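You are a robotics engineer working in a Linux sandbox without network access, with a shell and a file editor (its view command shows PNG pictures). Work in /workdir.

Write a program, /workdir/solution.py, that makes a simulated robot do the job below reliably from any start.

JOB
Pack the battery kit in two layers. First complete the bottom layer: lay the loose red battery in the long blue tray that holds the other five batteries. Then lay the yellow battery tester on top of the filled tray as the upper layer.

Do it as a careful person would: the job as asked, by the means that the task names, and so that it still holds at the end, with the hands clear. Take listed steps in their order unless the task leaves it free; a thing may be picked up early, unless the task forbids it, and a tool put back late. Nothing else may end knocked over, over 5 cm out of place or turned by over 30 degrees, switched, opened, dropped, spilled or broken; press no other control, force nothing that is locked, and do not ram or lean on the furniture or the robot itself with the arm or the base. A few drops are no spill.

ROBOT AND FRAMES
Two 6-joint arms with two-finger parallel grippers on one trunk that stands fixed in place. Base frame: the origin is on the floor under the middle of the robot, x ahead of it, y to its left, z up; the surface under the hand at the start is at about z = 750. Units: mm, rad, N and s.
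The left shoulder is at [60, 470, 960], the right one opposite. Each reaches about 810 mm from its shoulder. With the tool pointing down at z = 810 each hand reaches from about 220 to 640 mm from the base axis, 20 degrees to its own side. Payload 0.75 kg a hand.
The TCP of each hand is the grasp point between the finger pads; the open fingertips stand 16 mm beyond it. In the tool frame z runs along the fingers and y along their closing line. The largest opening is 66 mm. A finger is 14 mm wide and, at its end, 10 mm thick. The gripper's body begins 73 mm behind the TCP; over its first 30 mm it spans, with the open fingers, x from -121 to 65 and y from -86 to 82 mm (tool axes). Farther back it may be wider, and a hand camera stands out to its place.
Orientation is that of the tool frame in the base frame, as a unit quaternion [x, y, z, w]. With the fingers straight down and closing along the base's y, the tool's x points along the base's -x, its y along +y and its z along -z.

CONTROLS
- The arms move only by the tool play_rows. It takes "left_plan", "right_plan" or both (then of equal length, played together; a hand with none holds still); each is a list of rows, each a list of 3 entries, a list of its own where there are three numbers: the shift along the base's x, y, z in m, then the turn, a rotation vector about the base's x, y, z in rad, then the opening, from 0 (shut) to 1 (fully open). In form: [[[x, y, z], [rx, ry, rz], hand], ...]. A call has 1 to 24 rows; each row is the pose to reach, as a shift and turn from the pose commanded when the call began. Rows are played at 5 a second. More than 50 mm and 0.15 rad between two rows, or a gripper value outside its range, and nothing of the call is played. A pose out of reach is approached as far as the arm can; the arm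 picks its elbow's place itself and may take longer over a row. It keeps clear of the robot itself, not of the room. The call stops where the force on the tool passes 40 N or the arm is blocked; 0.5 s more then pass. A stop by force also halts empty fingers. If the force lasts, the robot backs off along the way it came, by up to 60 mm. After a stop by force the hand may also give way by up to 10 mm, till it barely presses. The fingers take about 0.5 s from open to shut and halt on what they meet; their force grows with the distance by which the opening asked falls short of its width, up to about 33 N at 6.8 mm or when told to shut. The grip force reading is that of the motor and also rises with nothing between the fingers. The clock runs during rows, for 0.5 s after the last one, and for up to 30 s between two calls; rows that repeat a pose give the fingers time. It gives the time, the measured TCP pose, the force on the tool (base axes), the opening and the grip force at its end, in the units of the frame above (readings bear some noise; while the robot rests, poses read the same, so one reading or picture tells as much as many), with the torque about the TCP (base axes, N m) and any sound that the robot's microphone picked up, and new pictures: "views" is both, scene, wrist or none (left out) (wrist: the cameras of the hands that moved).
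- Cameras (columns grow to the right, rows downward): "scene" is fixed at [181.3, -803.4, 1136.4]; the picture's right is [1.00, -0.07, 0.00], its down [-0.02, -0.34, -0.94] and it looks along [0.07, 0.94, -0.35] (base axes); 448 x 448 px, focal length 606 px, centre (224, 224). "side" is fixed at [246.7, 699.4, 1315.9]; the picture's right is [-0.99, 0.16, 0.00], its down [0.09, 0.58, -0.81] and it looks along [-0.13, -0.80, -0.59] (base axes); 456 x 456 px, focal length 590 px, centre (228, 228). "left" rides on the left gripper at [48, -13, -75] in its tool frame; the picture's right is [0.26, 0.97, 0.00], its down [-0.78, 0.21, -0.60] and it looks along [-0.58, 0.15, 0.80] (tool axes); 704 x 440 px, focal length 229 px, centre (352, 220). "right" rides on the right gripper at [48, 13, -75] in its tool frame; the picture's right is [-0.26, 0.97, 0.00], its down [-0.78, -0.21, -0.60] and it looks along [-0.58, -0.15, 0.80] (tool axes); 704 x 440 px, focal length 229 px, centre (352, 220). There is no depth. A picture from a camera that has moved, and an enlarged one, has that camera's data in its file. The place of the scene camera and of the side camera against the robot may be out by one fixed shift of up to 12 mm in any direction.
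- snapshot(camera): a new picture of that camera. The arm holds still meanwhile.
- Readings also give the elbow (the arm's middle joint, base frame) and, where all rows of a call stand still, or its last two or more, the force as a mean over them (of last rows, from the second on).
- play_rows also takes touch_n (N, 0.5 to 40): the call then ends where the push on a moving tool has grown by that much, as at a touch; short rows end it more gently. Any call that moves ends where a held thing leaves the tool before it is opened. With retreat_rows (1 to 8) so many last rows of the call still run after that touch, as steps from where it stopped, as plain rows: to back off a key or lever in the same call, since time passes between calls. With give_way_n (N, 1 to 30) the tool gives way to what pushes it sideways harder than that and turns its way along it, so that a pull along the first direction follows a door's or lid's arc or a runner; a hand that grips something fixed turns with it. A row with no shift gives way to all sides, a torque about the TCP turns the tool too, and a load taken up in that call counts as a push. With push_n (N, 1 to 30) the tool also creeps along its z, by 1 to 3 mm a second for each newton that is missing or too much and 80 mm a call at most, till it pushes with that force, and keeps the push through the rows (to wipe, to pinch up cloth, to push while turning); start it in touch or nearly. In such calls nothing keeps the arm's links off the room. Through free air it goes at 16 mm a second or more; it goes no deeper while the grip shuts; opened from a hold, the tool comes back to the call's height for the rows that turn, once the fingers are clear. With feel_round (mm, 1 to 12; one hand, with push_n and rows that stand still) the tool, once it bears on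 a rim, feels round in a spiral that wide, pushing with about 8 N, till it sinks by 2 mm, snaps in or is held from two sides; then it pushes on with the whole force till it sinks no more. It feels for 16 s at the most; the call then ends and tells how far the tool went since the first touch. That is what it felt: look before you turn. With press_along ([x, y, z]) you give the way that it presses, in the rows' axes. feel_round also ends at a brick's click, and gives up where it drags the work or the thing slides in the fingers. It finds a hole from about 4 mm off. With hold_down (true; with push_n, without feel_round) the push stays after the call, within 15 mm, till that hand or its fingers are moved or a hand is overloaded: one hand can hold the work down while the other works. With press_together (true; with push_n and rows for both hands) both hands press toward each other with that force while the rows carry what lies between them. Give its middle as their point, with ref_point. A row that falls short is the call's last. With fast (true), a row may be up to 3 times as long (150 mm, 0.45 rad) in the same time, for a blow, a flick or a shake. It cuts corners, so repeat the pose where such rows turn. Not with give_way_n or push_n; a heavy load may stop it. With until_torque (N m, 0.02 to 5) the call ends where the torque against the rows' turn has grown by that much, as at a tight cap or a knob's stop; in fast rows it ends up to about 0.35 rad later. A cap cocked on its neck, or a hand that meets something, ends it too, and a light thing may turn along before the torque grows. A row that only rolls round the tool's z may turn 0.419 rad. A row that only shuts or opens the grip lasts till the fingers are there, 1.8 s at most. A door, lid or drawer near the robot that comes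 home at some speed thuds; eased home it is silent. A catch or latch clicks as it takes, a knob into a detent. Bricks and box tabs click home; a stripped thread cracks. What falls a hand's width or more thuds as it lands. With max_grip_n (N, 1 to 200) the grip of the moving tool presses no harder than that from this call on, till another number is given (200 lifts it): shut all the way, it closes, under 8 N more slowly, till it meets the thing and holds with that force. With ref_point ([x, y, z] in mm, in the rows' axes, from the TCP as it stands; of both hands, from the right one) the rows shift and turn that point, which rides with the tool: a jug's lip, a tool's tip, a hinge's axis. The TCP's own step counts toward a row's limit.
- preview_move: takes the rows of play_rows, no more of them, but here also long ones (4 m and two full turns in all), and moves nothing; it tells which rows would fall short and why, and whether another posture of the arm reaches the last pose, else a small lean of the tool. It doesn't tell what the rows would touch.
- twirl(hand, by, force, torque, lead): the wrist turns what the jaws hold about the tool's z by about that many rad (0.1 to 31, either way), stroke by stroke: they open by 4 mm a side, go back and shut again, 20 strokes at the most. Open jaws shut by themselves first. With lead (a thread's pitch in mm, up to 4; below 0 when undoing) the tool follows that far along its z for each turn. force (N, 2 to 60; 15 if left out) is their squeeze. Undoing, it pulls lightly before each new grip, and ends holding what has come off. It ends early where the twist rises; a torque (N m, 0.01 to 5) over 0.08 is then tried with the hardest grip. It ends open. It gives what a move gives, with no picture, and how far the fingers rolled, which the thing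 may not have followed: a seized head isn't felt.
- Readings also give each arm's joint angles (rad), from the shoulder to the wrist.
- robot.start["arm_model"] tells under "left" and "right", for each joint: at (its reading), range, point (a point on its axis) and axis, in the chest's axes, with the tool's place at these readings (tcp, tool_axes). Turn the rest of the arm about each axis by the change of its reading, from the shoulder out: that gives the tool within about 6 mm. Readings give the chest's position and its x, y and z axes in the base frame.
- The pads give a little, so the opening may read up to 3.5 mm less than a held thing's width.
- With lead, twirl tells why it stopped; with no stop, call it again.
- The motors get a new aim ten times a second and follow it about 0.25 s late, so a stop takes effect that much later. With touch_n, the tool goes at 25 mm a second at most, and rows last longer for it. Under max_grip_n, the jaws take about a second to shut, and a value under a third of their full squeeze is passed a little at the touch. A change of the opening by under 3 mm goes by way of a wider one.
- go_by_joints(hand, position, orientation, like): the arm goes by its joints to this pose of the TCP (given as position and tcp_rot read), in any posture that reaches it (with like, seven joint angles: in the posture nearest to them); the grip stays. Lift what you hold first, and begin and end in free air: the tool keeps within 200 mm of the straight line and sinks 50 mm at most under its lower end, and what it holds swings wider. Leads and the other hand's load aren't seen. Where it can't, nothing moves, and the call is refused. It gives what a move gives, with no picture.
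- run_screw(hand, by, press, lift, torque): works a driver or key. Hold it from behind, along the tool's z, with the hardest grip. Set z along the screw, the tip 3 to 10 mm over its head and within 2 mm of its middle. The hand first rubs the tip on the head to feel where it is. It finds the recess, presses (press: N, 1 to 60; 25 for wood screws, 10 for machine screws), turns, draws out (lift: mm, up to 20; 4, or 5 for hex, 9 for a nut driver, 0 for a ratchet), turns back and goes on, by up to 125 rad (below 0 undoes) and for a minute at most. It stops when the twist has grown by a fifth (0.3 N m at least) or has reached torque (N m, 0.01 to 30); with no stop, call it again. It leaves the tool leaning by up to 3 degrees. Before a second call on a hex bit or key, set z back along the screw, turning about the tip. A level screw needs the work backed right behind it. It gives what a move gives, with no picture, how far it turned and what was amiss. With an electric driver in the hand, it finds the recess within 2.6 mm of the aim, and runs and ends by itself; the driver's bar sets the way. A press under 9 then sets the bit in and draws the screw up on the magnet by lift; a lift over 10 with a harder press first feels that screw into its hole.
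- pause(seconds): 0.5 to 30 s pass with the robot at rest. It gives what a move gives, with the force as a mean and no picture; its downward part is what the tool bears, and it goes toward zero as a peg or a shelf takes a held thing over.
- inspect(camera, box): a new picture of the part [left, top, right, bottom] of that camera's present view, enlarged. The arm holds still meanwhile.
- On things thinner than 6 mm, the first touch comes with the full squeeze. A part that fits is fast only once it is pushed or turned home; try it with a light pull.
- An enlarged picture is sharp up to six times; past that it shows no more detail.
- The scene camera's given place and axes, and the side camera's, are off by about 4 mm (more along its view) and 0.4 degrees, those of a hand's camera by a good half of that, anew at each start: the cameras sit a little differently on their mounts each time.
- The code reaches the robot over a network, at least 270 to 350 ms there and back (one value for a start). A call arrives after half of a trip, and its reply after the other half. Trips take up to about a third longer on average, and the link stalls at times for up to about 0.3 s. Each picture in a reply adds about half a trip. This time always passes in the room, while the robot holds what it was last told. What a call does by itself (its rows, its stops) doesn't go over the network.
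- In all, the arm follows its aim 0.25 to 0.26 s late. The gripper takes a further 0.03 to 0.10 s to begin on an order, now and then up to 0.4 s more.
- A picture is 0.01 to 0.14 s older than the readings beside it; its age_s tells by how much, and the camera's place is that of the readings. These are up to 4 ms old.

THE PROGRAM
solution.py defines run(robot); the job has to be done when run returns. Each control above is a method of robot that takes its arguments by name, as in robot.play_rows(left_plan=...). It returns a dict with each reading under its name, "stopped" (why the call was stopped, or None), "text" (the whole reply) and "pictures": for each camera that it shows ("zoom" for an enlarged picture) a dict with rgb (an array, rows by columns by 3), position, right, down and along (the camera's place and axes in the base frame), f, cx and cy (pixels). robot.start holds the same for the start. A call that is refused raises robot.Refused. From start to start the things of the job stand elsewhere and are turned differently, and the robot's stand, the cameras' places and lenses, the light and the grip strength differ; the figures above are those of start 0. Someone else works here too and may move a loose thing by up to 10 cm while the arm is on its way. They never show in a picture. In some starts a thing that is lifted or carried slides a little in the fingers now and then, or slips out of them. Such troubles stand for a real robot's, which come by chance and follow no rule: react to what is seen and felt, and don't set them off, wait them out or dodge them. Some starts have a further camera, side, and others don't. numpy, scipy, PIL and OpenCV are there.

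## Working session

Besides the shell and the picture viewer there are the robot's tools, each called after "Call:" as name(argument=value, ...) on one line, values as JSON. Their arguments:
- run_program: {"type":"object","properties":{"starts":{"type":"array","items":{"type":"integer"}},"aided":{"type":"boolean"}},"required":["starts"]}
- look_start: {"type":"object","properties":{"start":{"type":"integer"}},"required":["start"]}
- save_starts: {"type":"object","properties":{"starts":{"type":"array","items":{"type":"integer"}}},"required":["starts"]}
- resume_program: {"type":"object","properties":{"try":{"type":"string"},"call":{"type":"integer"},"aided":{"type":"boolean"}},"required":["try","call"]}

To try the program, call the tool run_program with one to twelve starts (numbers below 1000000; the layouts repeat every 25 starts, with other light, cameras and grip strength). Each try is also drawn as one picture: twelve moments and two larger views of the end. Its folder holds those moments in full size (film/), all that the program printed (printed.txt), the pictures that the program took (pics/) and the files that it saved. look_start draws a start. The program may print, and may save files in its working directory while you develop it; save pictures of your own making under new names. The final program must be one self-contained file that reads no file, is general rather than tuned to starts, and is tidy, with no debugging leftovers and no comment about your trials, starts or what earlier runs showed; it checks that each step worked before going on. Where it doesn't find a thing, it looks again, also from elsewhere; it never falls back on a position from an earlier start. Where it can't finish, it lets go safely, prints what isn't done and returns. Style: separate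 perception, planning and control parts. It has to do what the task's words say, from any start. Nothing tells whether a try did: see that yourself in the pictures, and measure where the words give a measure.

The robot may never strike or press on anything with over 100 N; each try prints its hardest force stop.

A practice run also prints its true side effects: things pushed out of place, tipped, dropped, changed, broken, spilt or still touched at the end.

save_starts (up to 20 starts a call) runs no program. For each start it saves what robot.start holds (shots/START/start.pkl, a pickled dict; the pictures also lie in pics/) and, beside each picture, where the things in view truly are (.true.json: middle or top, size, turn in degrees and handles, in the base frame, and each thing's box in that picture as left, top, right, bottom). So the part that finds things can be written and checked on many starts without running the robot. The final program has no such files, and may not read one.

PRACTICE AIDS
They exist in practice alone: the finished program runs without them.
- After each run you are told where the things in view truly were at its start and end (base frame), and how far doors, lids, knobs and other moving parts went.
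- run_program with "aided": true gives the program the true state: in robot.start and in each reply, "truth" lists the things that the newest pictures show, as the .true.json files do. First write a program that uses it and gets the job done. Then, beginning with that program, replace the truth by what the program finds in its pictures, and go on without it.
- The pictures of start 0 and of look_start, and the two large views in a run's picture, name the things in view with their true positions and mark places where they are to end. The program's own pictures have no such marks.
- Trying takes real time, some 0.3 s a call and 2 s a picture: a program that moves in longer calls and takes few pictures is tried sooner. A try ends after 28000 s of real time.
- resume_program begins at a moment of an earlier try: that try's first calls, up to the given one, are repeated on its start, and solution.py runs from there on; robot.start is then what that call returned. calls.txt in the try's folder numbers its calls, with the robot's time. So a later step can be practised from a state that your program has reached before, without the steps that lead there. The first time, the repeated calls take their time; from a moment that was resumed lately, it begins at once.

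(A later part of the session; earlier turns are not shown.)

```bash
cd /workdir; cat src/b_perception.py
```

```text
# ====================================================================================== perception

def rounded_ring(x0, x1, half_width, radius, z):
    """Points round a rectangle with rounded corners at height z."""
    y = half_width - radius
    centres = np.repeat([(x1 - radius, y), (x0 + radius, y), (x0 + radius, -y), (x1 - radius, -y)], 5, 0)
    angles = (np.arange(4)[:, None] + np.linspace(0, 1, 5)).ravel() * np.pi / 2
    return np.c_[centres + radius * np.c_[np.cos(angles), np.sin(angles)], np.full(20, z)]


def bevelled_block(x0, x1, half_width, radius, z0, z1, bevel):
    return np.vstack([rounded_ring(x0 + inset, x1 - inset, half_width - inset, radius - inset, z)
                      for inset, z in ((bevel, z0), (0, z0 + bevel), (0, z1 - bevel), (bevel, z1))])


def disc(x, radius):
    angles = np.arange(24) * np.pi / 12
    return np.c_[np.full(24, x), radius * np.cos(angles), radius * np.sin(angles)]


class Shape:
    """The coloured part of a thing, as convex solids with marks of another colour on them."""
    name = colour = None
    solids = marks = ()
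    footprint = None        # length and width of the coloured part
    levels = None           # heights, in the thing's frame, between which it has that footprint
    rest = 0.0              # height of the thing's origin over what it lies on
    symmetric = True        # whether its outline is the same after half a turn

    def outlines(self, view, pose):
        """Closed lines in the thing's frame, each with 1 if the colour is inside it, else -1."""
        lines = []
        for parts, sign in ((self.solids, 1), (self.marks, -1)):
            for points in parts:
                pixels = view.project(pose.apply(points)).astype(np.float32)
                lines.append((points[cv2.convexHull(pixels, returnPoints=False).ravel()], sign))
        return lines

    def shows(self, points):
        """Which points of the outlines are modelled well enough to be fitted."""
        return np.ones(len(points), bool)

    def likeness(self, view, pose):
        """From 0 to 1, how much what has this outline in the picture is like the thing otherwise."""
        return 1.0

    def upright(self, pose):
        """The same placement, with any roll that makes no difference to the thing taken out."""
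        return pose


class Tray(Shape):
    name, colour = "tray", "blue"
    solids = [np.vstack([rounded_ring(inset - 100, 100 - inset, 42.6 - inset, 10 - inset, z)
                         for inset, z in ((0.8, 3.2), (0, 18.3), (1, 20))])]
    body = solids[0]
    footprint, levels = (200, 85), (3, 19)
    inside = np.array([94.0, 37.0])     # half length and half width of its floor
    floor, rim = 3.7, 20.0


class Tester(Shape):
    """The origin is the middle of its underside; x points to the end with the button."""
    name, colour = "tester", "yellow"
    solids = [bevelled_block(x0, x1, 24.95, 2.5, 6.4, top, 1.65)
              for x0, x1, top in ((6.4, 57.5, 26.5), (-52.5, 52.5, 23.1), (-57.5, -47.2, 25.9))]
    marks = [rounded_ring(13.1, 27.0, 18.9, 0.05, 26.55),
             np.vstack([rounded_ring(34.13, 49.87, 7.87, 7.87, z) for z in (26.5, 29.2)])]
    body = bevelled_block(-57.5, 57.5, 25, 2.5, 0, 27, 1)
    footprint, levels = (115, 50), (8, 23)
    symmetric = False
    width, middle = 50.0, np.array([0.0, 0.0, 14.0])


class Battery(Shape):
    """The origin is on the axis, in the middle of the red sleeve; x points to the black band."""
    name, colour = "battery", "red"
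    radius, half_sleeve, plus_face = 6.85, 18.4, 30.3
    body = np.vstack([disc(x, 7.0) for x in (-18.8, 31.2)])
    footprint, levels, rest = (36, 13), (-4.5, 4.5), 7.0
    symmetric = False
    width, middle = 14.0, np.array([6.2, 0.0, 0.0])

    def facing_arc(self, eye, x, share=1.0):
        """Points round the battery at x, over that share of the side which faces the eye."""
        half_angle = np.arccos(min(self.radius / np.hypot(eye[1], eye[2]), 0.9))
        angles = np.arctan2(eye[2], eye[1]) + half_angle * share * np.linspace(-1, 1, 15)
        return np.c_[np.full(15, x), self.radius * np.cos(angles), self.radius * np.sin(angles)]

    def outlines(self, view, pose):
        eye = pose.inverse().apply(view.pose.t)
        minus, band = (self.facing_arc(eye, x) for x in (-self.half_sleeve, self.half_sleeve))
        if eye[0] < -self.half_sleeve:      # the red is seen to reach round to the metal end face
            minus[2:-2] = minus[2:-2] * (1, 0.8, 0.8) - (0.5, 0, 0)
        lines = [(np.vstack([minus, band[::-1]]), 1)]
        if eye[0] - self.plus_face > 0.15 * np.linalg.norm(eye):
            lines.append((disc(self.plus_face, self.radius - 0.2), 1))
        return lines

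    def likeness(self, view, pose):
        """How black the band is."""
        eye = pose.inverse().apply(view.pose.t)
        sleeve, band = (view.brightness(pose.apply(np.vstack([self.facing_arc(eye, x, 0.6) for x in xs])))
                        for xs in ((-14, -4, 4, 14), (21, 24, 27)))
        return np.nan_to_num(ramp(band / sleeve, 0.7, 0.1), nan=0.3)

    def upright(self, pose):
        across = np.cross(UP, pose.R[:, 0])
        across /= np.linalg.norm(across)
        return Pose(pose.t, np.column_stack([pose.R[:, 0], across, np.cross(pose.R[:, 0], across)]))


class Fingers(Shape):
    """Both fingers in the tool frame, at a given opening."""
    name, colour = "fingers", "dark"
    tip_z = 16.6
    TIP = [(7.9, 0, tip_z), (-2.3, 0, tip_z), (8, 1.4, tip_z), (-2.3, 1.4, tip_z),
           (16, 0, -25), (-6.2, 0, -25), (16.7, 19, -25), (-6.2, 19, -25)]
    BULK = [(8, 0, 17), (-3, 0, 17), (8, 2, 17), (-3, 2, 17), (18, 0, -28), (19, 24, -28),
            (-12, 24, -28), (20, 0, -62), (-25, 0, -62), (20, 45, -62), (-25, 45, -62)]

    def __init__(self, opening):
        self.solids, self.bulk = ([(np.array(points) + (0, opening / 2, 0)) * (1, side, 1)
                                   for side in (-1, 1)] for points in (self.TIP, self.BULK))

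    def shows(self, points):
        return points[:, 2] > -12


TRAY, TESTER, BATTERY = Tray(), Tester(), Battery()


class Frame:
    """What a camera takes in from a pose, and a mask of the parts that nothing is known to hide."""

    def __init__(self, picture, pose, pivot):
        self.pose, self.pivot = pose, pivot     # the pose's error is a turn about the pivot
        self.focal = picture["f"]
        self.centre = np.array([picture["cx"], picture["cy"]]) - 0.5
        self.size = np.array(np.shape(picture["rgb"])[1::-1])
        self.unhide()

    def unhide(self):
        self.open = np.pad(np.ones(self.size[::-1] - 6, np.float32), 3)

    def project(self, points):
        local = (np.asarray(points, float) - self.pose.t) @ self.pose.R
        return self.centre + self.focal * local[..., :2] / np.maximum(local[..., 2:], 1)

    def scale_at(self, point):
        """Pixels per mm at that point."""
        return self.focal / max((point - self.pose.t) @ self.pose.R[:, 2], 30)

    @staticmethod
    def sample(image, pixels):
        grid = pixels.astype(np.float32).reshape(len(pixels), -1, 2)
        values = cv2.remap(image, grid, None, cv2.INTER_LINEAR, borderMode=cv2.BORDER_REPLICATE)
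        return values.reshape(pixels.shape[:-1] + image.shape[2:])

    def clear(self, pixels):
        return self.sample(self.open, pixels) > 0.5

    def hide(self, points):
        """Marks what lies behind the convex hull of these points as hidden."""
        hull = cv2.convexHull(self.project(points).clip(-2e4, 2e4).astype(np.int32))
        cv2.fillConvexPoly(self.open, hull, 0)
        cv2.polylines(self.open, [hull], True, 0, int(5 + self.focal / 80))

    def box_round(self, points, margin):
        """The part of the picture that holds these points, with a margin in mm."""
        pixels = self.project(points)
        border = max(margin * self.scale_at(points.mean(0)), 10)
        low = np.clip(pixels.min(0) - border, 0, self.size - 40)
        high = np.clip(pixels.max(0) + border, low + 40, self.size)
        return [int(value) for value in (*low, *high)]


class View(Frame):
    """A picture, with how much each of its pixels has of the colours that are looked for."""
    WOOD = np.array([0.10, 0.08])       # log(red / green) and log(green / blue) of the table top

    def __init__(self, picture, pose, pivot, cast):
        super().__init__(picture, pose, pivot)
        self.rgb = np.asarray(picture["rgb"], np.float32)
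        logs = np.log(cv2.GaussianBlur(self.rgb, (0, 0), 0.6) + 8)
        self.chroma = (-np.diff(logs, axis=2) - cast).astype(np.float32)
        red_green, green_blue = self.chroma.transpose(2, 0, 1)
        self.colours = {
            "red": ramp(red_green, 0.33, 0.6) * ramp(green_blue, 0.45, 0.28),
            "yellow": ramp(green_blue, 0.3, 0.7) * ramp(red_green, 0.55, 0.4),
            "blue": ramp(red_green + green_blue, 0.08, -0.17),
            "dark": logs.max(2) / -1.2}

    def brightness(self, points):
        """The median brightness at those of the points that are in view; NaN if too few are."""
        pixels = self.project(points)
        pixels = pixels[self.clear(pixels)]
        return np.median(self.sample(self.rgb, pixels).max(1)) if len(pixels) > 8 else np.nan

    def seen_from(self, tool):
        """The same view, with its places given in the tool's frame."""
        view = copy.copy(self)
        view.pose, view.pivot = tool.inverse() @ self.pose, np.zeros(3)
        return view

    def colour_cast(self):
        """How far the table's colour in this picture is from its usual one."""
        pixels = self.project(plane_grid((380, 0), (130, 350), 10, TABLE_Z))
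        pixels = pixels[self.clear(pixels)]
        if len(pixels) < 50:
            return np.zeros(2)
        light = self.sample(self.rgb, pixels).max(1)
        wood = self.sample(self.chroma, pixels[light >= np.median(light)])
        return np.clip(np.median(wood, 0) - self.WOOD, -0.15, 0.15)


def plane_grid(centre, half_size, cell, z):
    """Points of a level plane, rows along y and columns along x."""
    xs, ys = (np.arange(c - h, c + h, cell) for c, h in zip(centre, half_size))
    x, y = np.meshgrid(xs, ys)
    return np.dstack([x, y, np.full(x.shape, z)])


def spread(shift, angle):
    """Variances of a pose: of its shift along and its turn about x, y and z."""
    return np.r_[np.ones(3) * shift, np.ones(3) * angle] ** 2


def true_to_reported(error, pivot):
    """The change of frame from true places to those at which a hand with that error finds them."""
    return Pose(pivot) @ Pose(pivot).nudged(error).inverse()


@dataclass
class Belief:
    """A joint Gaussian estimate of a thing's pose and of the error in the camera's reported pose."""
    pose: Pose
    error: np.ndarray       # the shift and the turn that take the reported pose to the true one
    covariance: np.ndarray  # of the thing's six numbers, then of the error's
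    support: float = 0.0    # share of the visible outline that lay on an edge of the thing's colour
    visible: float = 0.0    # share of the outline that was in view
    strain: float = 0.0     # how far the picture drew it from the prior, in standard deviations

    @classmethod
    def about(cls, pose, variances, error=np.zeros(6), error_covariance=1e-10 * np.eye(6)):
        covariance = np.diag(np.r_[variances, np.zeros(6)])
        covariance[6:, 6:] = error_covariance
        return cls(pose, error, covariance)

    def stepped(self, step):
        return replace(self, pose=self.pose.nudged(step[:6]), error=self.error + step[6:])

    def in_view(self, view):
        return true_to_reported(self.error, view.pivot) @ self.pose

    @property
    def confirmed(self):
        return self.support > 0.7 and self.visible > 0.25 and self.strain < 5


def outline_samples(view, shape, pose):
    """Visible points of the shape's outline, their normals in the picture, and the share in view."""
    lines = [(line, sign, view.project(pose.apply(line))) for line, sign in shape.outlines(view, pose)]
    points, normals, in_view, in_all = [], [], 0.0, 1e-9
    for line, sign, corners in lines:
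        steps = np.linalg.norm(np.roll(line, -1, 0) - line, axis=1)
        sides = np.roll(corners, -1, 0) - corners
        count = int(np.clip(np.linalg.norm(sides, axis=1).sum() / 4, 24, 200))
        ends = np.cumsum(steps)
        arc = (np.arange(count) + 0.5) * ends[-1] / count
        k = np.searchsorted(ends, arc)
        left = ((ends[k] - arc) / steps[k])[:, None]
        samples = left * line[k] + (1 - left) * np.roll(line, -1, 0)[k]
        pixels = view.project(pose.apply(samples))
        outward = np.sign(cv2.contourArea(corners.astype(np.float32), True)) * sides[k, ::-1] * (1, -1)
        outward /= np.linalg.norm(outward, axis=1, keepdims=True) + 1e-9
        outer = shape.shows(samples)
        for other, other_sign, polygon in lines:
            if other is not line and sign == other_sign:
                polygon = polygon.astype(np.float32)
                outer &= np.array([cv2.pointPolygonTest(polygon, tuple(p), True) < 0.5 for p in pixels])
        seen = outer & view.clear(pixels)
        points.append(samples[seen])
        normals.append(sign * outward[seen])
        in_view += seen.mean() * ends[-1]
        in_all += outer.mean() * ends[-1]
    return np.vstack(points), np.vstack(normals), in_view / in_all


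def find_edges(view, colour, pixels, normals, reach):
    """Along each normal, the offset at which the colour ends, and how clearly it does."""
    offsets = np.arange(-reach - 5, reach + 5.1, 0.5)
    tracks = pixels[:, None] + offsets[:, None] * normals[:, None]
    sideways = (normals[:, ::-1] * (-1, 1))[:, None]
    amount, rgb = (sum(view.sample(image, tracks + k * sideways) for k in (-1, 0, 1)) / 3
                   for image in (view.colours[colour], view.rgb))
    total = np.cumsum(np.pad(amount, ((0, 0), (1, 0))), 1)
    k = np.arange(10, len(offsets) - 10)
    drop = (total[:, k] - total[:, k - 6] - total[:, k + 7] + total[:, k + 1]) / 6
    drop *= view.clear(tracks)[:, k]
    best = np.argmax(drop * (1 - 0.3 * (offsets[k] / reach) ** 2), 1)
    rows = np.arange(len(pixels))
    window = k[best, None] + np.arange(-3, 4)
    slope = (np.gradient(rgb, axis=1) ** 2).sum(2)[rows[:, None], window] + 1e-6
    slope = np.maximum(slope - 0.4 * slope.max(1, keepdims=True), 0)
    return (slope * offsets[window]).sum(1) / slope.sum(1), drop[rows, best]


def fit(view, shape, prior, reach_mm=10):
    """Updates a belief by moving the shape's outline onto the picture's edges, coarse to fine."""
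    scale = view.scale_at(prior.in_view(view).t)
    noise = 0.4 + 0.04 * scale
    stiffness = np.linalg.inv(prior.covariance)
    step, probes = np.zeros(12), 1e-4 * np.eye(12)
    for reach in np.geomspace(np.clip(reach_mm * scale, 5, 80), 3, 8):
        pose = prior.stepped(step).in_view(view)
        points, normals, visible = outline_samples(view, shape, pose)
        if len(points) < 10:
            return replace(prior, support=0.0, visible=0.0)
        pixels = view.project(pose.apply(points))
        offsets, clearness = find_edges(view, shape.colour, pixels, normals, reach)
        edges = pixels + offsets[:, None] * normals

        def misfit(trial):
            moved = view.project(prior.stepped(trial).in_view(view).apply(points))
            return ((moved - edges) * normals).sum(1)

        for _ in range(2):
            residual = misfit(step)
            jacobian = np.column_stack([misfit(step + probe) - residual for probe in probes]) / 1e-4
            weight = (clearness > 0.25) / (1 + (residual / max(noise, reach / 4)) ** 2)
            weight *= 20 * visible / len(points) / max(noise, reach / 8) ** 2
            information = stiffness + (jacobian.T * weight) @ jacobian
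            step = step - np.linalg.solve(information, stiffness @ step + jacobian.T @ (weight * residual))
    support = np.mean((clearness > 0.25) & (abs(misfit(step)) < 2.5 * noise))
    return replace(prior.stepped(step), covariance=np.linalg.inv(information), support=support,
                   visible=visible, strain=np.sqrt(step @ stiffness @ step))


def search(view, shape, to_reported, centre, half_size, base_z=TABLE_Z):
    """Level poses in a region at which the colour's footprint matches the shape's, best first."""
    length, width = shape.footprint
    cell = max(1.5, width / 16)
    layers = []
    for height in shape.levels:
        grid = plane_grid(centre, half_size, cell, base_z + shape.rest + height)
        pixels = view.project(to_reported.apply(grid))
        layers.append(view.sample(view.colours[shape.colour], pixels) * view.clear(pixels))
    footprint = np.minimum(*layers)

    border = 8 + width / 5
    count = int(np.hypot(length / 2 + border, width / 2 + border) / cell)
    x, y = np.meshgrid(*[np.arange(-count, count + 1) * cell] * 2)
    yaws, scores = np.arange(0, np.pi, 7.5 * DEG), []
    for yaw in yaws:
        outside = np.maximum(abs(x * np.cos(yaw) + y * np.sin(yaw)) - length / 2,
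                             abs(y * np.cos(yaw) - x * np.sin(yaw)) - width / 2)
        inner, ring = outside < 0, (outside > border / 4) & (outside < border)
        kernel = inner / inner.sum() - 2 * ring / ring.sum()
        scores.append(cv2.filter2D(footprint, -1, kernel.astype(np.float32), borderType=cv2.BORDER_CONSTANT))
    best, best_yaw = np.max(scores, 0), yaws[np.argmax(scores, 0)]
    poses = []
    while len(poses) < 4 and best.max() > 0.2:
        row, column = np.unravel_index(best.argmax(), best.shape)
        poses.append(level(*grid[row, column, :2], base_z + shape.rest, best_yaw[row, column]))
        cv2.circle(best, (int(column), int(row)), int(0.6 * length / cell), 0, -1)
    return poses


def identify(view, shape, prior):
    """Fits the shape either way round; None unless the picture bears it out."""
    half_turn = np.r_[0, 0, 0, np.pi * prior.pose.R[:, 2], np.zeros(6)]
    priors = [prior] if shape.symmetric else [prior, prior.stepped(half_turn)]
    beliefs = [fit(view, shape, each) for each in priors]
    rated = [(shape.likeness(view, each.in_view(view)), each) for each in beliefs if each.confirmed]
    likeness, belief = max(rated, key=lambda pair: pair[0] + pair[1].support, default=(0, None))
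    return belief if likeness > 0 else None


def widest_gap(view, tray):
    """The pose, in the tray's frame, of the middle of the freest place for a battery across it."""
    grid = plane_grid((0, 0), TRAY.inside, 1, TRAY.floor + BATTERY.rest)
    pixels = view.project(tray.apply(grid))
    chroma, seen = view.sample(view.chroma, pixels), view.clear(pixels)
    unlike_floor = np.linalg.norm(chroma - np.median(chroma[seen], 0), axis=2) > 0.17
    taken = (unlike_floor | ~seen) & (abs(grid[..., 1]) < 26)
    taken = cv2.morphologyEx(taken.astype(np.uint8), cv2.MORPH_OPEN, np.ones((5, 5), np.uint8))
    taken[:, [0, -1]] = 1
    room = cv2.distanceTransform(1 - taken, cv2.DIST_L2, 5)
    axis = np.outer(np.linspace(-22, 22, 12), (1, 0, 0))

    def worth(pose):
        clearance = view.sample(room, pose.apply(axis)[:, :2] + TRAY.inside)
        return clearance.min() + 0.5 * clearance[4:8].min() - 0.02 * abs(pose.t[0]) - 3 * abs(pose.yaw - np.pi / 2)

    return max((level(x, 0, grid[0, 0, 2], yaw * DEG) for x in range(-80, 81, 2) for yaw in range(60, 121, 5)),
               key=worth)
```

```bash
cd /workdir; cat src/c_planning.py
```

```text
# ======================================================================================== planning

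DOWN = np.diag([-1.0, 1.0, -1.0])       # the tool pointing down, with its camera on the robot's side
FULL_OPENING = 66.0
CARRY = 55.0                            # how high over the table a thing is carried
HOVER = 25.0                            # how far over its goal the hand is lined up


@dataclass(frozen=True)
class Handling:
    """How a thing is taken and laid down."""
    opening: float          # of the fingers on the way down to it
    release: float          # of the fingers when they let it go
    tip_height: float       # of the fingertips over what it lies on
    pitches: tuple          # leans of the tool along the thing to choose from, in degrees
    rolls: tuple            # leans across it
    max_tilt: float         # by which it may be off level as it is laid down


HANDLING = {BATTERY: Handling(32, 23, 0.8, (0, -8, 8, 16, 24), (0, -5, 5, -10, 10, -15, 15), 16 * DEG),
            TESTER: Handling(66, 62, 5.5, range(-10, 41, 5), (0, -4, 4), 11 * DEG)}


def tool_axes(heading, lean=np.zeros(3)):
    return turn(heading * UP) @ turn(lean) @ DOWN


def heading_and_lean(tool):
    """The inverse of tool_axes."""
    _, _, z, w = Rotation.from_matrix(tool.R @ DOWN).as_quat()
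    heading = wrap(2 * np.arctan2(z, w))
    return heading, turn_vector(turn(-heading * UP) @ tool.R @ DOWN)


def mirrored(points):
    return np.vstack([points, np.array(points) * (1, -1, 1)])


def fingertips(opening):
    return mirrored([(x, opening / 2 + 2, Fingers.tip_z) for x in (-7, 7)])


def hand_points(opening):
    """Points that bound the fingers and the gripper's body, in the tool frame."""
    y = opening / 2
    fingers = [(side * x, reach, z) for side in (-1, 1) for x, reach, z in
               ((8, y + 11, 16), (15, y + 26, -15), (15, y + 26, -35), (29, y + 26, -55), (29, 59, -68))]
    return mirrored(fingers + [(x, side, z) for x in (65, 0, -121) for side in (0, 86) for z in (-73, -103)])


def raised_to(tool, points, floor_z, direction=UP):
    """The tool shifted along that direction till the lowest of its points is at floor_z."""
    return tool.shifted(direction * (floor_z - tool.apply(points)[:, 2].min()) / direction[2])


class Arm:
    """What poses one arm can take, and how it gets from one to the next."""
    UPPER, FORE, HAND, REACH = 305.9, 300.0, 200.0, 585.0
    PLATFORM_X, PLATFORM_Z = 178.0, 845.0       # the robot's own platform, with a margin

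    def __init__(self, side):
        self.sign = 1 if side == "left" else -1
        self.shoulder = np.array([60.0, 470.0 * self.sign, 960.0])

    def wrist(self, tool):
        """The wrist's middle, from the shoulder."""
        return tool.t - self.HAND * tool.R[:, 2] - self.shoulder

    def azimuth(self, tool):
        x, y, _ = self.wrist(tool)
        return np.arctan2(y, x)

    def twist(self, tool):
        return wrap(heading_and_lean(tool)[0] - self.azimuth(tool))

    def wrist_angles(self, tool):
        """The forearm's roll, the wrist's bend and the hand's roll."""
        wrist = self.wrist(tool)
        span = np.linalg.norm(wrist)
        elbow = np.arccos(min((span ** 2 + self.FORE ** 2 - self.UPPER ** 2) / (2 * span * self.FORE), 1))
        forearm = turn(self.azimuth(tool) * UP) @ turn((0, np.arccos(wrist[2] / span) + elbow, 0))
        return Rotation.from_matrix(forearm.T @ tool.R).as_euler("ZYZ")

    def eased(self, tool, reach=REACH):
        """The pose leant toward the shoulder as far as is needed to reach it, and that lean."""
        inward = self.shoulder - tool.t
        span = np.linalg.norm(inward)
        allowed = np.arccos(np.clip((span ** 2 + self.HAND ** 2 - reach ** 2) / (2 * span * self.HAND), -1, 1))
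        lean = max(np.arccos(np.clip(-tool.R[:, 2] @ inward / span, -1, 1)) - allowed, 0)
        axis = np.cross(inward, tool.R[:, 2])
        return Pose(tool.t, turn(lean * axis / np.linalg.norm(axis)) @ tool.R), lean

    def can_take(self, tool, opening, slack=0.0):
        """Whether the joints allow the pose, and the hand is clear of the platform and the table."""
        roll, bend, spin = self.wrist_angles(tool) / DEG
        points = tool.apply(hand_points(opening))
        body = points[hand_points(opening)[:, 2] < -60]
        return (abs(roll) < 100 + slack and 20 - slack < bend < 115 + slack
                and max(abs(spin), abs(self.twist(tool)) / DEG) < 158 + slack
                and body[:, 2].min() > TABLE_Z + 28 - slack
                and not np.any((points[:, 0] < self.PLATFORM_X - slack) & (points[:, 2] < self.PLATFORM_Z - slack)))

    def path(self, start, goal, stride):
        """Poses along a straight line, gentle at both ends, that keep the hand's roll in its range."""
        (heading, lean), (_, last_lean) = heading_and_lean(start), heading_and_lean(goal)
        swing = self.twist(goal) - self.twist(start) + wrap(self.azimuth(goal) - self.azimuth(start))
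        rows = max(np.linalg.norm(goal.t - start.t) / stride, (abs(swing) + np.linalg.norm(last_lean - lean)) / 0.11)
        speeds = np.minimum(np.arange(1, np.ceil(rows) + 3), 2)
        shares = np.cumsum(np.minimum(speeds, speeds[::-1]))
        poses = [Pose(start.t + share * (goal.t - start.t),
                      tool_axes(heading + share * swing, lean + share * (last_lean - lean)))
                 for share in shares / shares[-1]]
        return [self.eased(pose, self.REACH + 12)[0] for pose in poses]

    def lookouts(self):
        """Poses from which the camera sees a part of the table; the hand rests at the first."""
        places = ((290, 380, 0), (420, 300, 0), (340, 150, 0), (330, 330, -90), (330, 200, 90), (240, 250, 0))
        return [self.eased(Pose((x, y * self.sign, 1000), tool_axes(heading * DEG * self.sign)))[0]
                for x, y, heading in places]

    def over(self, pose, height):
        """A pose over a long thing, from which it lies across the picture."""
        tools = [Pose(pose.t + height * UP, tool_axes(pose.yaw + side * np.pi / 2)) for side in (-1, 1)]
        return self.eased(min(tools, key=lambda tool: abs(self.twist(tool))))[0]


@dataclass(frozen=True)
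class Grip:
    """A way to hold a thing across its middle."""
    shape: Shape
    flip: float
    pitch: float
    roll: float

    def tool_for(self, thing):
        """The tool's pose for taking the thing where it lies."""
        handling, thing = HANDLING[self.shape], self.shape.upright(thing)
        axes = tool_axes(self.flip, (0, -self.pitch, 0)) @ turn((self.roll, 0, 0))
        floor_z = handling.tip_height - self.shape.rest
        return thing @ raised_to(Pose(self.shape.middle, axes), fingertips(handling.opening), floor_z, -axes[:, 2])


def squared(shape, held):
    """A thing's pose in the tool frame once the shut fingers have centred and aligned it."""
    along = held.R[:, 0] * (1, 0, 1) / np.linalg.norm(held.R[::2, 0])
    across = np.array([0.0, -np.sign(along[0]), 0.0])
    axes = np.column_stack([along, across, np.cross(along, across)])
    return Pose(held.apply(shape.middle) * (1, 0, 1) - axes @ shape.middle, axes)


def berths(shape, gap):
    """Poses in the tray's frame at which the thing may end, each with what speaks against it."""
    if shape is BATTERY:
        return [(gap @ level(0, 0, 0, flip) @ Pose(-shape.middle), 0.0) for flip in (0, np.pi)]
    layer = TRAY.floor + BATTERY.width
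    lengthwise = [(level(x, y, layer, flip), (x / 10) ** 2 + (y / 4) ** 2)
                  for x in (0, -10, 10, -20, 20) for y in (0, -4, 4) for flip in (0, np.pi)]
    return lengthwise + [(level(0, 0, TRAY.rim, side * np.pi / 2), 15.0) for side in (-1, 1)]


def tool_for_laying(arm, shape, held, place, to_reported):
    """The tool's pose, as it will be reported, that lays the held thing at a place; and its tilt."""
    tool = place @ held.inverse()
    pivot = tool.t
    tool, tilt = arm.eased(to_reported(pivot) @ tool)
    lowest = np.vstack([held.apply(shape.body), fingertips(HANDLING[shape].release) + 0.5 * UP])
    floor_z = place.apply(shape.middle)[2] - shape.middle[2] - shape.rest
    return to_reported(pivot) @ raised_to(to_reported(pivot).inverse() @ tool, lowest, floor_z), tilt


def best_berth(arm, shape, held, tray, options, to_reported, slack=0.0):
    """The cost and pose of the best berth that the arm can lay the held thing in, or None."""
    handling, best = HANDLING[shape], None
    for berth, cost in sorted(options, key=lambda option: option[1]):
        if best and cost >= best[0]:
            break
        tool, tilt = tool_for_laying(arm, shape, held, tray @ berth, to_reported)
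        if tilt < handling.max_tilt + slack * DEG / 2 and arm.can_take(tool, handling.release, slack):
            cost += (3 * tilt / handling.max_tilt) ** 2 + (arm.twist(tool) / 2) ** 2
            best = (cost, berth) if best is None or cost < best[0] else best
    return best


def best_grip(arm, shape, thing, tray, options, to_reported):
    """The cost and grip with which the arm best takes the thing and lays it in a berth, or None."""
    handling, choices = HANDLING[shape], []
    for flip, pitch in itertools.product((0, np.pi), handling.pitches):
        for roll in handling.rolls:
            grip = Grip(shape, flip, pitch * DEG, roll * DEG)
            tool = grip.tool_for(thing)
            reported = to_reported(tool.t) @ tool
            if arm.eased(reported)[1] == 0 and arm.can_take(reported, handling.opening):
                berth = best_berth(arm, shape, squared(shape, tool.inverse() @ thing), tray, options, to_reported)
                cost = (pitch / 20) ** 2 + (roll / 6) ** 2 + (arm.twist(reported) / 2) ** 2
                cost += 1.0 if shape is BATTERY and flip else 0.0   # its bright end should face the camera
                choices += [(cost + berth[0], grip)] if berth else []
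                break
    return min(choices, key=lambda choice: choice[0], default=None)


def tray_viewpoint(arm, goal, start, tray, frame_at, opening):
    """A pose on the way to a goal from which the camera sees an end and a side of the tray past the load."""
    heading = turn(heading_and_lean(goal)[0] * UP)

    def worth(tool):
        points, _, visible = outline_samples(frame_at(tool), TRAY, tray)
        ends, left, right = (min(np.sum(part), 8) for part in
                             (abs(points[:, 0]) > 97, points[:, 1] > 41, points[:, 1] < -41))
        detour = np.linalg.norm(tool.t - start.t) + np.linalg.norm(goal.t - tool.t)
        return visible + ends / 16 + (left + right) / 32 - detour / 500

    tools = [arm.eased(goal.shifted(heading @ (x, y, 0))) for x in range(-150, 61, 30) for y in range(-105, 106, 35)]
    return max([tool for tool, lean in tools if lean < 12 * DEG and arm.can_take(tool, opening)] + [goal], key=worth)


def is_packed(shape, thing, tray):
    """Whether the battery lies on the tray's floor, or the tester level on top of the tray."""
    pose = tray.inverse() @ thing
    x, y, z = pose.apply(shape.middle * (1, 1, 0))
    if shape is BATTERY:
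        return (abs(x) < TRAY.inside[0] and abs(y) < TRAY.inside[1]
                and z < TRAY.floor + shape.rest + 6 and abs(pose.R[2, 0]) < np.sin(12 * DEG))
    return (abs(x) < 32 and abs(y) < 14 and abs(z - TRAY.rim) < 7
            and pose.R[2, 2] > np.cos(6 * DEG) and abs(wrap(pose.yaw, np.pi / 2)) < 15 * DEG)
```

```bash
cd /workdir; cat src/d_control.py; cat src/e_job.py
```

```text
# ========================================================================================= control

class Setback(Exception):
    """A step has not worked; the attempt is given up and the job looked at anew."""


class Hand:
    """Moves one arm. Its joints are soft, so each move is the step from the reading to the goal."""
    TOUCH = 12.0        # N

    def __init__(self, robot, side):
        self.robot, self.side, self.arm = robot, side, Arm(side)
        self.load = self.held = None        # the shape that it holds, and its pose in the tool frame
        self.read(robot.start)
        self.opening = FULL_OPENING

    def read(self, reply):
        axes = Rotation.from_quat(reply[f"{self.side}_tcp_rot"]).as_matrix()
        self.pose, self.width = Pose(reply[f"{self.side}_position"], axes), reply[f"{self.side}_grip_width"]

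    def play(self, origin, poses, **options):
        """Plays the steps from origin to each of the poses; tells whether the call was stopped."""
        rows = [[((pose.t - origin.t) / 1000).tolist(), turn_vector(pose.R @ origin.R.T).tolist(),
                 self.opening / FULL_OPENING] for pose in poses]
        reply = self.robot.play_rows(**{f"{self.side}_plan": rows}, **options)
        self.read(reply)
        if self.load and self.width < self.load.width - 6:
            lost, self.load = self.load, None
            raise Setback(f"the {lost.name} has slipped out of the fingers")
        return bool(reply["stopped"])

    def move(self, goal, stride=25, **options):
        """Goes straight to the goal and lets the arm settle; tells whether it was stopped on the way."""
        poses = [self.pose] + self.arm.path(self.pose, goal, stride)
        poses += poses[-1:] * 3
        return any(self.play(poses[first], poses[first + 1:first + 21], **options)
                   for first in range(0, len(poses) - 1, 20))

    def move_freely(self, goal, stride=25):
        if self.move(goal, stride):
            raise Setback(f"the {self.side} hand was stopped on its way")

    def set_opening(self, opening):
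        self.opening = opening
        self.play(self.pose, [self.pose] * 3)

    def lowest_z(self):
        points = self.held.apply(self.load.body) if self.load else fingertips(self.width)
        return self.pose.apply(points)[:, 2].min()

    def rise(self):
        """Straight up, till the fingers and the load pass over what stands on the table."""
        clear_z = TABLE_Z + (CARRY if self.load else 80)
        for _ in range(3):
            if self.lowest_z() > clear_z - 5:
                return
            self.move_freely(self.pose.shifted((clear_z - self.lowest_z() + 12) * UP), 15)

    def travel(self, goal):
        if np.linalg.norm(goal.t - self.pose.t) > 20 or self.pose.angle_to(goal) > 10 * DEG:
            self.rise()
            self.move_freely(goal, 20 if self.load else 30)

    def miss(self, goal):
        """How far the hand is beside the goal."""
        return np.linalg.norm((goal.t - self.pose.t)[:2])

    def line_up(self, goal):
        """Comes down to hover over the goal, then works off what friction has left sideways."""
        for _ in range(6):
            z = min(goal.t[2] + HOVER, max(self.pose.t[2], goal.t[2] + HOVER - 10))
            axes = goal.R if self.pose.angle_to(goal) > 1.2 * DEG else self.pose.R
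            self.move_freely(Pose((*goal.t[:2], z), axes), 10)
            if self.miss(goal) < 1.5 and self.pose.t[2] < goal.t[2] + HOVER + 6:
                return

    def lower(self, goal):
        """Sinks to the goal or till it touches; tells how far over the goal it has ended."""
        touches = 0
        for step in range(4):
            left = self.pose.t[2] - goal.t[2]
            if left < 0.7:
                break
            touched = self.move(Pose(goal.t, self.pose.R), 5, touch_n=self.TOUCH)
            short = self.pose.t[2] - goal.t[2]
            touches += touched
            if touches == 2 or (touched and short < 3) or (step and not touches and short > 0.7 * left):
                self.play(self.pose, [self.pose.shifted(min(short + 1, 3) * UP)])   # takes the weight off
                break
        return self.pose.t[2] - goal.t[2]

    def grasp(self, shape, held):
        self.set_opening(0.0)
        if abs(self.width - shape.width) > 4:
            self.set_opening(HANDLING[shape].opening)
            raise Setback(f"the fingers have not closed on the {shape.name}")
        self.load, self.held = shape, held

    def release(self):
        shape, self.load = self.load, None
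        self.set_opening(HANDLING[shape].release)


class Eye:
    """A hand's camera. It learns how it sits on the hand, and how far off the hand's readings are."""
    ON_TABLE = (0.4, 0.3 * DEG)         # doubt about the height and the tilt of a thing
    ANYHOW = (8.0, 10 * DEG)

    def __init__(self, hand):
        self.hand = hand
        self.picture = hand.robot.start["pictures"][hand.side]
        self.mount = self.reported_mount = hand.pose.inverse() @ axes_of(self.picture)
        self.cast = np.zeros(2)
        self.error, self.learnt_at = np.zeros(6), hand.pose
        self.doubt = np.diag(spread((0.01, 0.01, 5), (3.5 * DEG, 3.5 * DEG, 1e-4)))

    def masked(self, frame, tool, with_load):
        for points in Fingers(self.hand.width).bulk:
            frame.hide(tool.apply(points))
        if with_load and self.hand.load:
            frame.hide((tool @ self.hand.held).apply(self.hand.load.body))
        return frame

    def frame_at(self, tool):
        return self.masked(Frame(self.picture, tool @ self.mount, tool.t), tool, True)

    def look(self, points=None, margin=15):
        """A new picture, enlarged round some points (as reported) if they are given."""
        hand, side = self.hand, self.hand.side
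        if points is None:
            picture = hand.robot.snapshot(camera=side)["pictures"][side]
        else:
            box = self.frame_at(hand.pose).box_round(points, margin)
            picture = hand.robot.inspect(camera=side, box=box)["pictures"]["zoom"]
        hand.pose = axes_of(picture) @ self.reported_mount.inverse()
        return self.masked(View(picture, hand.pose @ self.mount, hand.pose.t, self.cast), hand.pose, False)

    def calibrate(self):
        """Takes the colour cast from the table, and the camera's true place from the open fingertips."""
        fingers, view = Fingers(self.hand.width), self.look()
        self.cast = self.cast + view.colour_cast()
        for reach in (6, 2):
            view = view.seen_from(self.hand.pose)
            view.unhide()
            seen = fit(view, fingers, Belief.about(Pose(), spread(2, 0.1 * DEG)), reach)
            if seen.support < 0.5:
                return False
            self.mount = seen.pose.inverse() @ self.mount
            if reach > 2:
                view = self.look(self.hand.pose.apply(fingertips(self.hand.width)), 20)
        return True

    def swing_to(self, point):
        """Turns the learnt error with the arm, about its shoulder, to where the TCP is at a point."""
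        (x0, y0, _), (x1, y1, _) = (t - self.hand.arm.shoulder for t in (self.learnt_at.t, point))
        return np.kron(np.eye(2), turn((np.arctan2(y1, x1) - np.arctan2(y0, x0)) * UP))

    def to_reported(self, pivot):
        return true_to_reported(self.swing_to(pivot) @ self.error, pivot)

    def reported(self, pose):
        return self.to_reported(self.hand.pose.t) @ pose

    def prior(self, shape, pose, lie, reach):
        """What is known before a look about a thing that is within about reach of a pose."""
        if lie == self.ON_TABLE:
            pose = level(*pose.t[:2], TABLE_Z + shape.rest, pose.yaw)
        tool, swing = self.hand.pose, self.swing_to(self.hand.pose.t)
        change = np.linalg.norm(tool.t - self.learnt_at.t) / 100 + tool.angle_to(self.learnt_at)
        drift = spread((0, 0, 0.4 + change), np.array([1, 1, 0]) * (0.2 + 0.4 * change) * DEG)
        return Belief.about(pose, spread((reach, reach, lie[0]), (lie[1], lie[1], reach * DEG)),
                            swing @ self.error, swing @ self.doubt @ swing.T + np.diag(drift))

    def learn(self, shape, belief):
        self.error, self.doubt, self.learnt_at = belief.error, belief.covariance[6:, 6:], self.hand.pose
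        return shape.upright(belief.pose)

    def spot(self, shape, centre, half_size, base_z=TABLE_Z, lies=(ON_TABLE, ANYHOW)):
        """Searches a region for a thing and checks each candidate in an enlarged picture."""
        view = self.look()
        for pose in search(view, shape, self.to_reported(view.pivot), centre, half_size, base_z):
            self.view = self.look(self.reported(pose).apply(shape.body))
            for lie in lies:
                belief = identify(self.view, shape, self.prior(shape, pose, lie, 20))
                if belief:
                    return self.learn(shape, belief)
        return None

    def follow(self, shape, pose):
        """Measures a thing again that should still be at a pose."""
        lifted = abs(pose.t[2] - TABLE_Z - shape.rest) > 2 or pose.R[2, 2] < np.cos(2 * DEG)
        view = self.look(self.reported(pose).apply(shape.body))
        belief = fit(view, shape, self.prior(shape, pose, self.ANYHOW if lifted else self.ON_TABLE, 5))
        if not belief.confirmed:
            raise Setback(f"the {shape.name} is no longer seen where it was")
        return self.learn(shape, belief)

    def measure_load(self, view):
        """Updates where the held thing sits in the fingers, if the picture shows that."""
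        hand = self.hand
        for doubt in (1, 4):
            prior = Belief.about(hand.held, spread((3 * doubt, 1, 2 * doubt), np.array([1, 3 * doubt, 1]) * DEG))
            belief = fit(view.seen_from(hand.pose), hand.load, prior, 6 * doubt)
            if belief.confirmed:
                hand.held = squared(hand.load, belief.pose)
                return True
        return False

    def check_load(self):
        return self.measure_load(self.look((self.hand.pose @ self.hand.held).apply(self.hand.load.body)))

    def follow_tray(self, tray, reach):
        """Measures the load and, past it, as much of the tray as is in view."""
        view = self.look()
        self.measure_load(view)
        belief = fit(self.masked(view, self.hand.pose, True), TRAY, self.prior(TRAY, tray, self.ON_TABLE, reach / 2), reach)
        if belief.visible < 0.1:
            return tray
        if belief.support < 0.6 or belief.strain > 5:
            raise Setback("the tray is no longer seen where it was")
        return self.learn(TRAY, belief)


# ========================================================================================= the job

class Packer:
    ATTEMPTS = 8
    TABLE = ((400, 0), (260, 520))      # middle and half size of the region that is searched

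    def __init__(self, robot):
        self.eyes = [Eye(Hand(robot, side)) for side in ("right", "left")]
        self.tray = None
        self.origin = None              # the pose of the hand as it took up its load

    def rest(self, eye):
        eye.hand.travel(eye.hand.arm.lookouts()[0])
        if eye.hand.opening < FULL_OPENING:
            eye.hand.set_opening(FULL_OPENING)

    def bring(self, eye, goal):
        """Takes one hand to a goal, with the other out of its way."""
        for other in self.eyes:
            if other is not eye:
                self.rest(other)
        eye.hand.travel(goal)

    def prepare(self):
        for eye in self.eyes:
            self.rest(eye)
        for eye in self.eyes:
            for lookout in eye.hand.arm.lookouts():
                self.bring(eye, lookout)
                if eye.calibrate():
                    break

    def find(self, shape):
        """Looks over the table from one place after another."""
        for lookouts in zip(*(eye.hand.arm.lookouts() for eye in self.eyes)):
            for eye, lookout in zip(self.eyes, lookouts):
                self.bring(eye, lookout)
                pose = eye.spot(shape, *self.TABLE)
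                if pose:
                    return pose
        raise Setback(f"the {shape.name} is nowhere to be seen")

    def survey_tray(self):
        """Measures the tray from right above; gives the camera that has done so."""
        for _ in range(4):
            guess = self.tray or self.find(TRAY)
            eye = min(self.eyes, key=lambda eye: np.linalg.norm(eye.hand.arm.shoulder - guess.t)
                      + 150 * (eye.hand.pose.t[2] > 960))
            self.bring(eye, eye.hand.arm.over(guess, 135))
            eye.hand.set_opening(FULL_OPENING)
            self.tray = eye.spot(TRAY, guess.t[:2], (220, 220), lies=(Eye.ON_TABLE,))
            if self.tray and np.linalg.norm(self.tray.t - guess.t) < 30:
                return eye
        raise Setback("the tray could not be measured")

    def choose_grip(self, shape, thing, options):
        choices = [(best_grip(eye.hand.arm, shape, thing, self.tray, options, eye.to_reported), eye)
                   for eye in self.eyes]
        choices = [(*choice, eye) for choice, eye in choices if choice]
        if not choices:
            raise Setback(f"neither hand can take the {shape.name} to the tray")
        _, grip, eye = min(choices, key=lambda choice: choice[0])
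        return eye, grip

    def pick_up(self, shape, thing, options):
        """Takes the thing up and gives the camera of the hand that holds it."""
        def goal():
            tool = grip.tool_for(thing)
            return eye.to_reported(tool.t) @ tool

        def backed_off(distance):
            return hand.arm.eased(goal() @ Pose((0, 0, -distance)))[0]

        for look in range(4):
            eye, grip = self.choose_grip(shape, thing, options)
            hand, stand_off = eye.hand, None
            stand_off = backed_off(100)
            if look and hand.miss(stand_off) < 30 and hand.pose.angle_to(stand_off) < 20 * DEG:
                break
            self.bring(eye, stand_off)
            thing = eye.spot(shape, thing.t[:2], (170, 170), thing.t[2] - shape.rest)
            if not thing:
                raise Setback(f"the {shape.name} is not where it was seen")
        hand.opening = HANDLING[shape].opening
        hand.move_freely(backed_off(55), 15)
        thing = eye.follow(shape, thing)
        for _ in range(3):
            hand.line_up(goal())
            thing = eye.follow(shape, thing)
            if hand.miss(goal()) < 3:
                break
        if hand.miss(goal()) > 5 or hand.lower(goal()) > 4:
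            raise Setback(f"the fingers did not get round the {shape.name}")
        self.origin = hand.pose
        hand.grasp(shape, squared(shape, hand.pose.inverse() @ eye.reported(thing)))
        hand.rise()
        eye.check_load()
        return eye

    def lay_down(self, eye, options):
        hand, shape = eye.hand, eye.hand.load

        def choose():
            choice = best_berth(hand.arm, shape, hand.held, self.tray, options, eye.to_reported, slack=8)
            if not choice:
                raise Setback(f"the {shape.name} can't be laid down as it is held")
            return choice[1]

        def goal():
            return tool_for_laying(hand.arm, shape, hand.held, self.tray @ berth, eye.to_reported)[0]

        def carried():
            tool = raised_to(goal(), hand.held.apply(shape.body), TABLE_Z + CARRY + 5)
            return hand.arm.eased(tool)[0]

        berth = choose()
        self.bring(eye, tray_viewpoint(hand.arm, carried(), hand.pose, eye.to_reported(goal().t) @ self.tray,
                                       eye.frame_at, hand.width))
        self.tray = eye.follow_tray(self.tray, 25)
        options = [option for option in options if option[0].angle_to(berth) < 1]
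        berth = choose()
        hand.travel(carried())
        self.tray = eye.follow_tray(self.tray, 12)
        for _ in range(3):
            hand.line_up(goal())
            self.tray = eye.follow_tray(self.tray, 8)
            if hand.miss(goal()) < 3:
                break
        if hand.miss(goal()) > 6 or hand.lower(goal()) > 6:
            raise Setback(f"the {shape.name} did not get down to its place")
        hand.release()
        hand.rise()

    def let_go(self):
        """Sets down any load where it was taken from, and lifts the hands clear."""
        for hand in (eye.hand for eye in self.eyes):
            for _ in range(3):
                try:
                    if hand.load:
                        hand.travel(raised_to(self.origin, hand.held.apply(hand.load.body), TABLE_Z + CARRY))
                        hand.line_up(self.origin)
                        hand.lower(self.origin)
                        hand.release()
                    hand.rise()
                    break
                except Setback as setback:
                    print(f"While letting go, {setback}.")

    def pack(self, shape):
        """Works till the thing is seen in its place; tells whether it is."""
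        for attempts_left in range(self.ATTEMPTS, -1, -1):
            try:
                eye = self.survey_tray()
                options = berths(shape, widest_gap(eye.view, eye.reported(self.tray)))
                layer = TRAY.floor + (0 if shape is BATTERY else BATTERY.width)
                thing = eye.spot(shape, self.tray.t[:2], (130, 130), TABLE_Z + layer, (Eye.ANYHOW,))
                if thing and is_packed(shape, thing, self.tray):
                    return True
                if attempts_left:
                    self.lay_down(self.pick_up(shape, thing or self.find(shape), options), options)
            except Setback as setback:
                print(f"Starting over: {setback}.")
                self.let_go()
        return False


def run(robot):
    packer = Packer(robot)
    to_do = [(BATTERY, "the red battery is not in the tray"), (TESTER, "the tester is not on top of the tray")]
    try:
        packer.prepare()
        while to_do and packer.pack(to_do[0][0]):
            to_do.pop(0)
        for eye in packer.eyes:
            packer.rest(eye)
    except (Setback, robot.Refused) as trouble:
        print(f"Stopped: {trouble}")
        packer.let_go()
    print("Not done: " + "; ".join(text for _, text in to_do) + "." if to_do else "The kit is packed.")
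```

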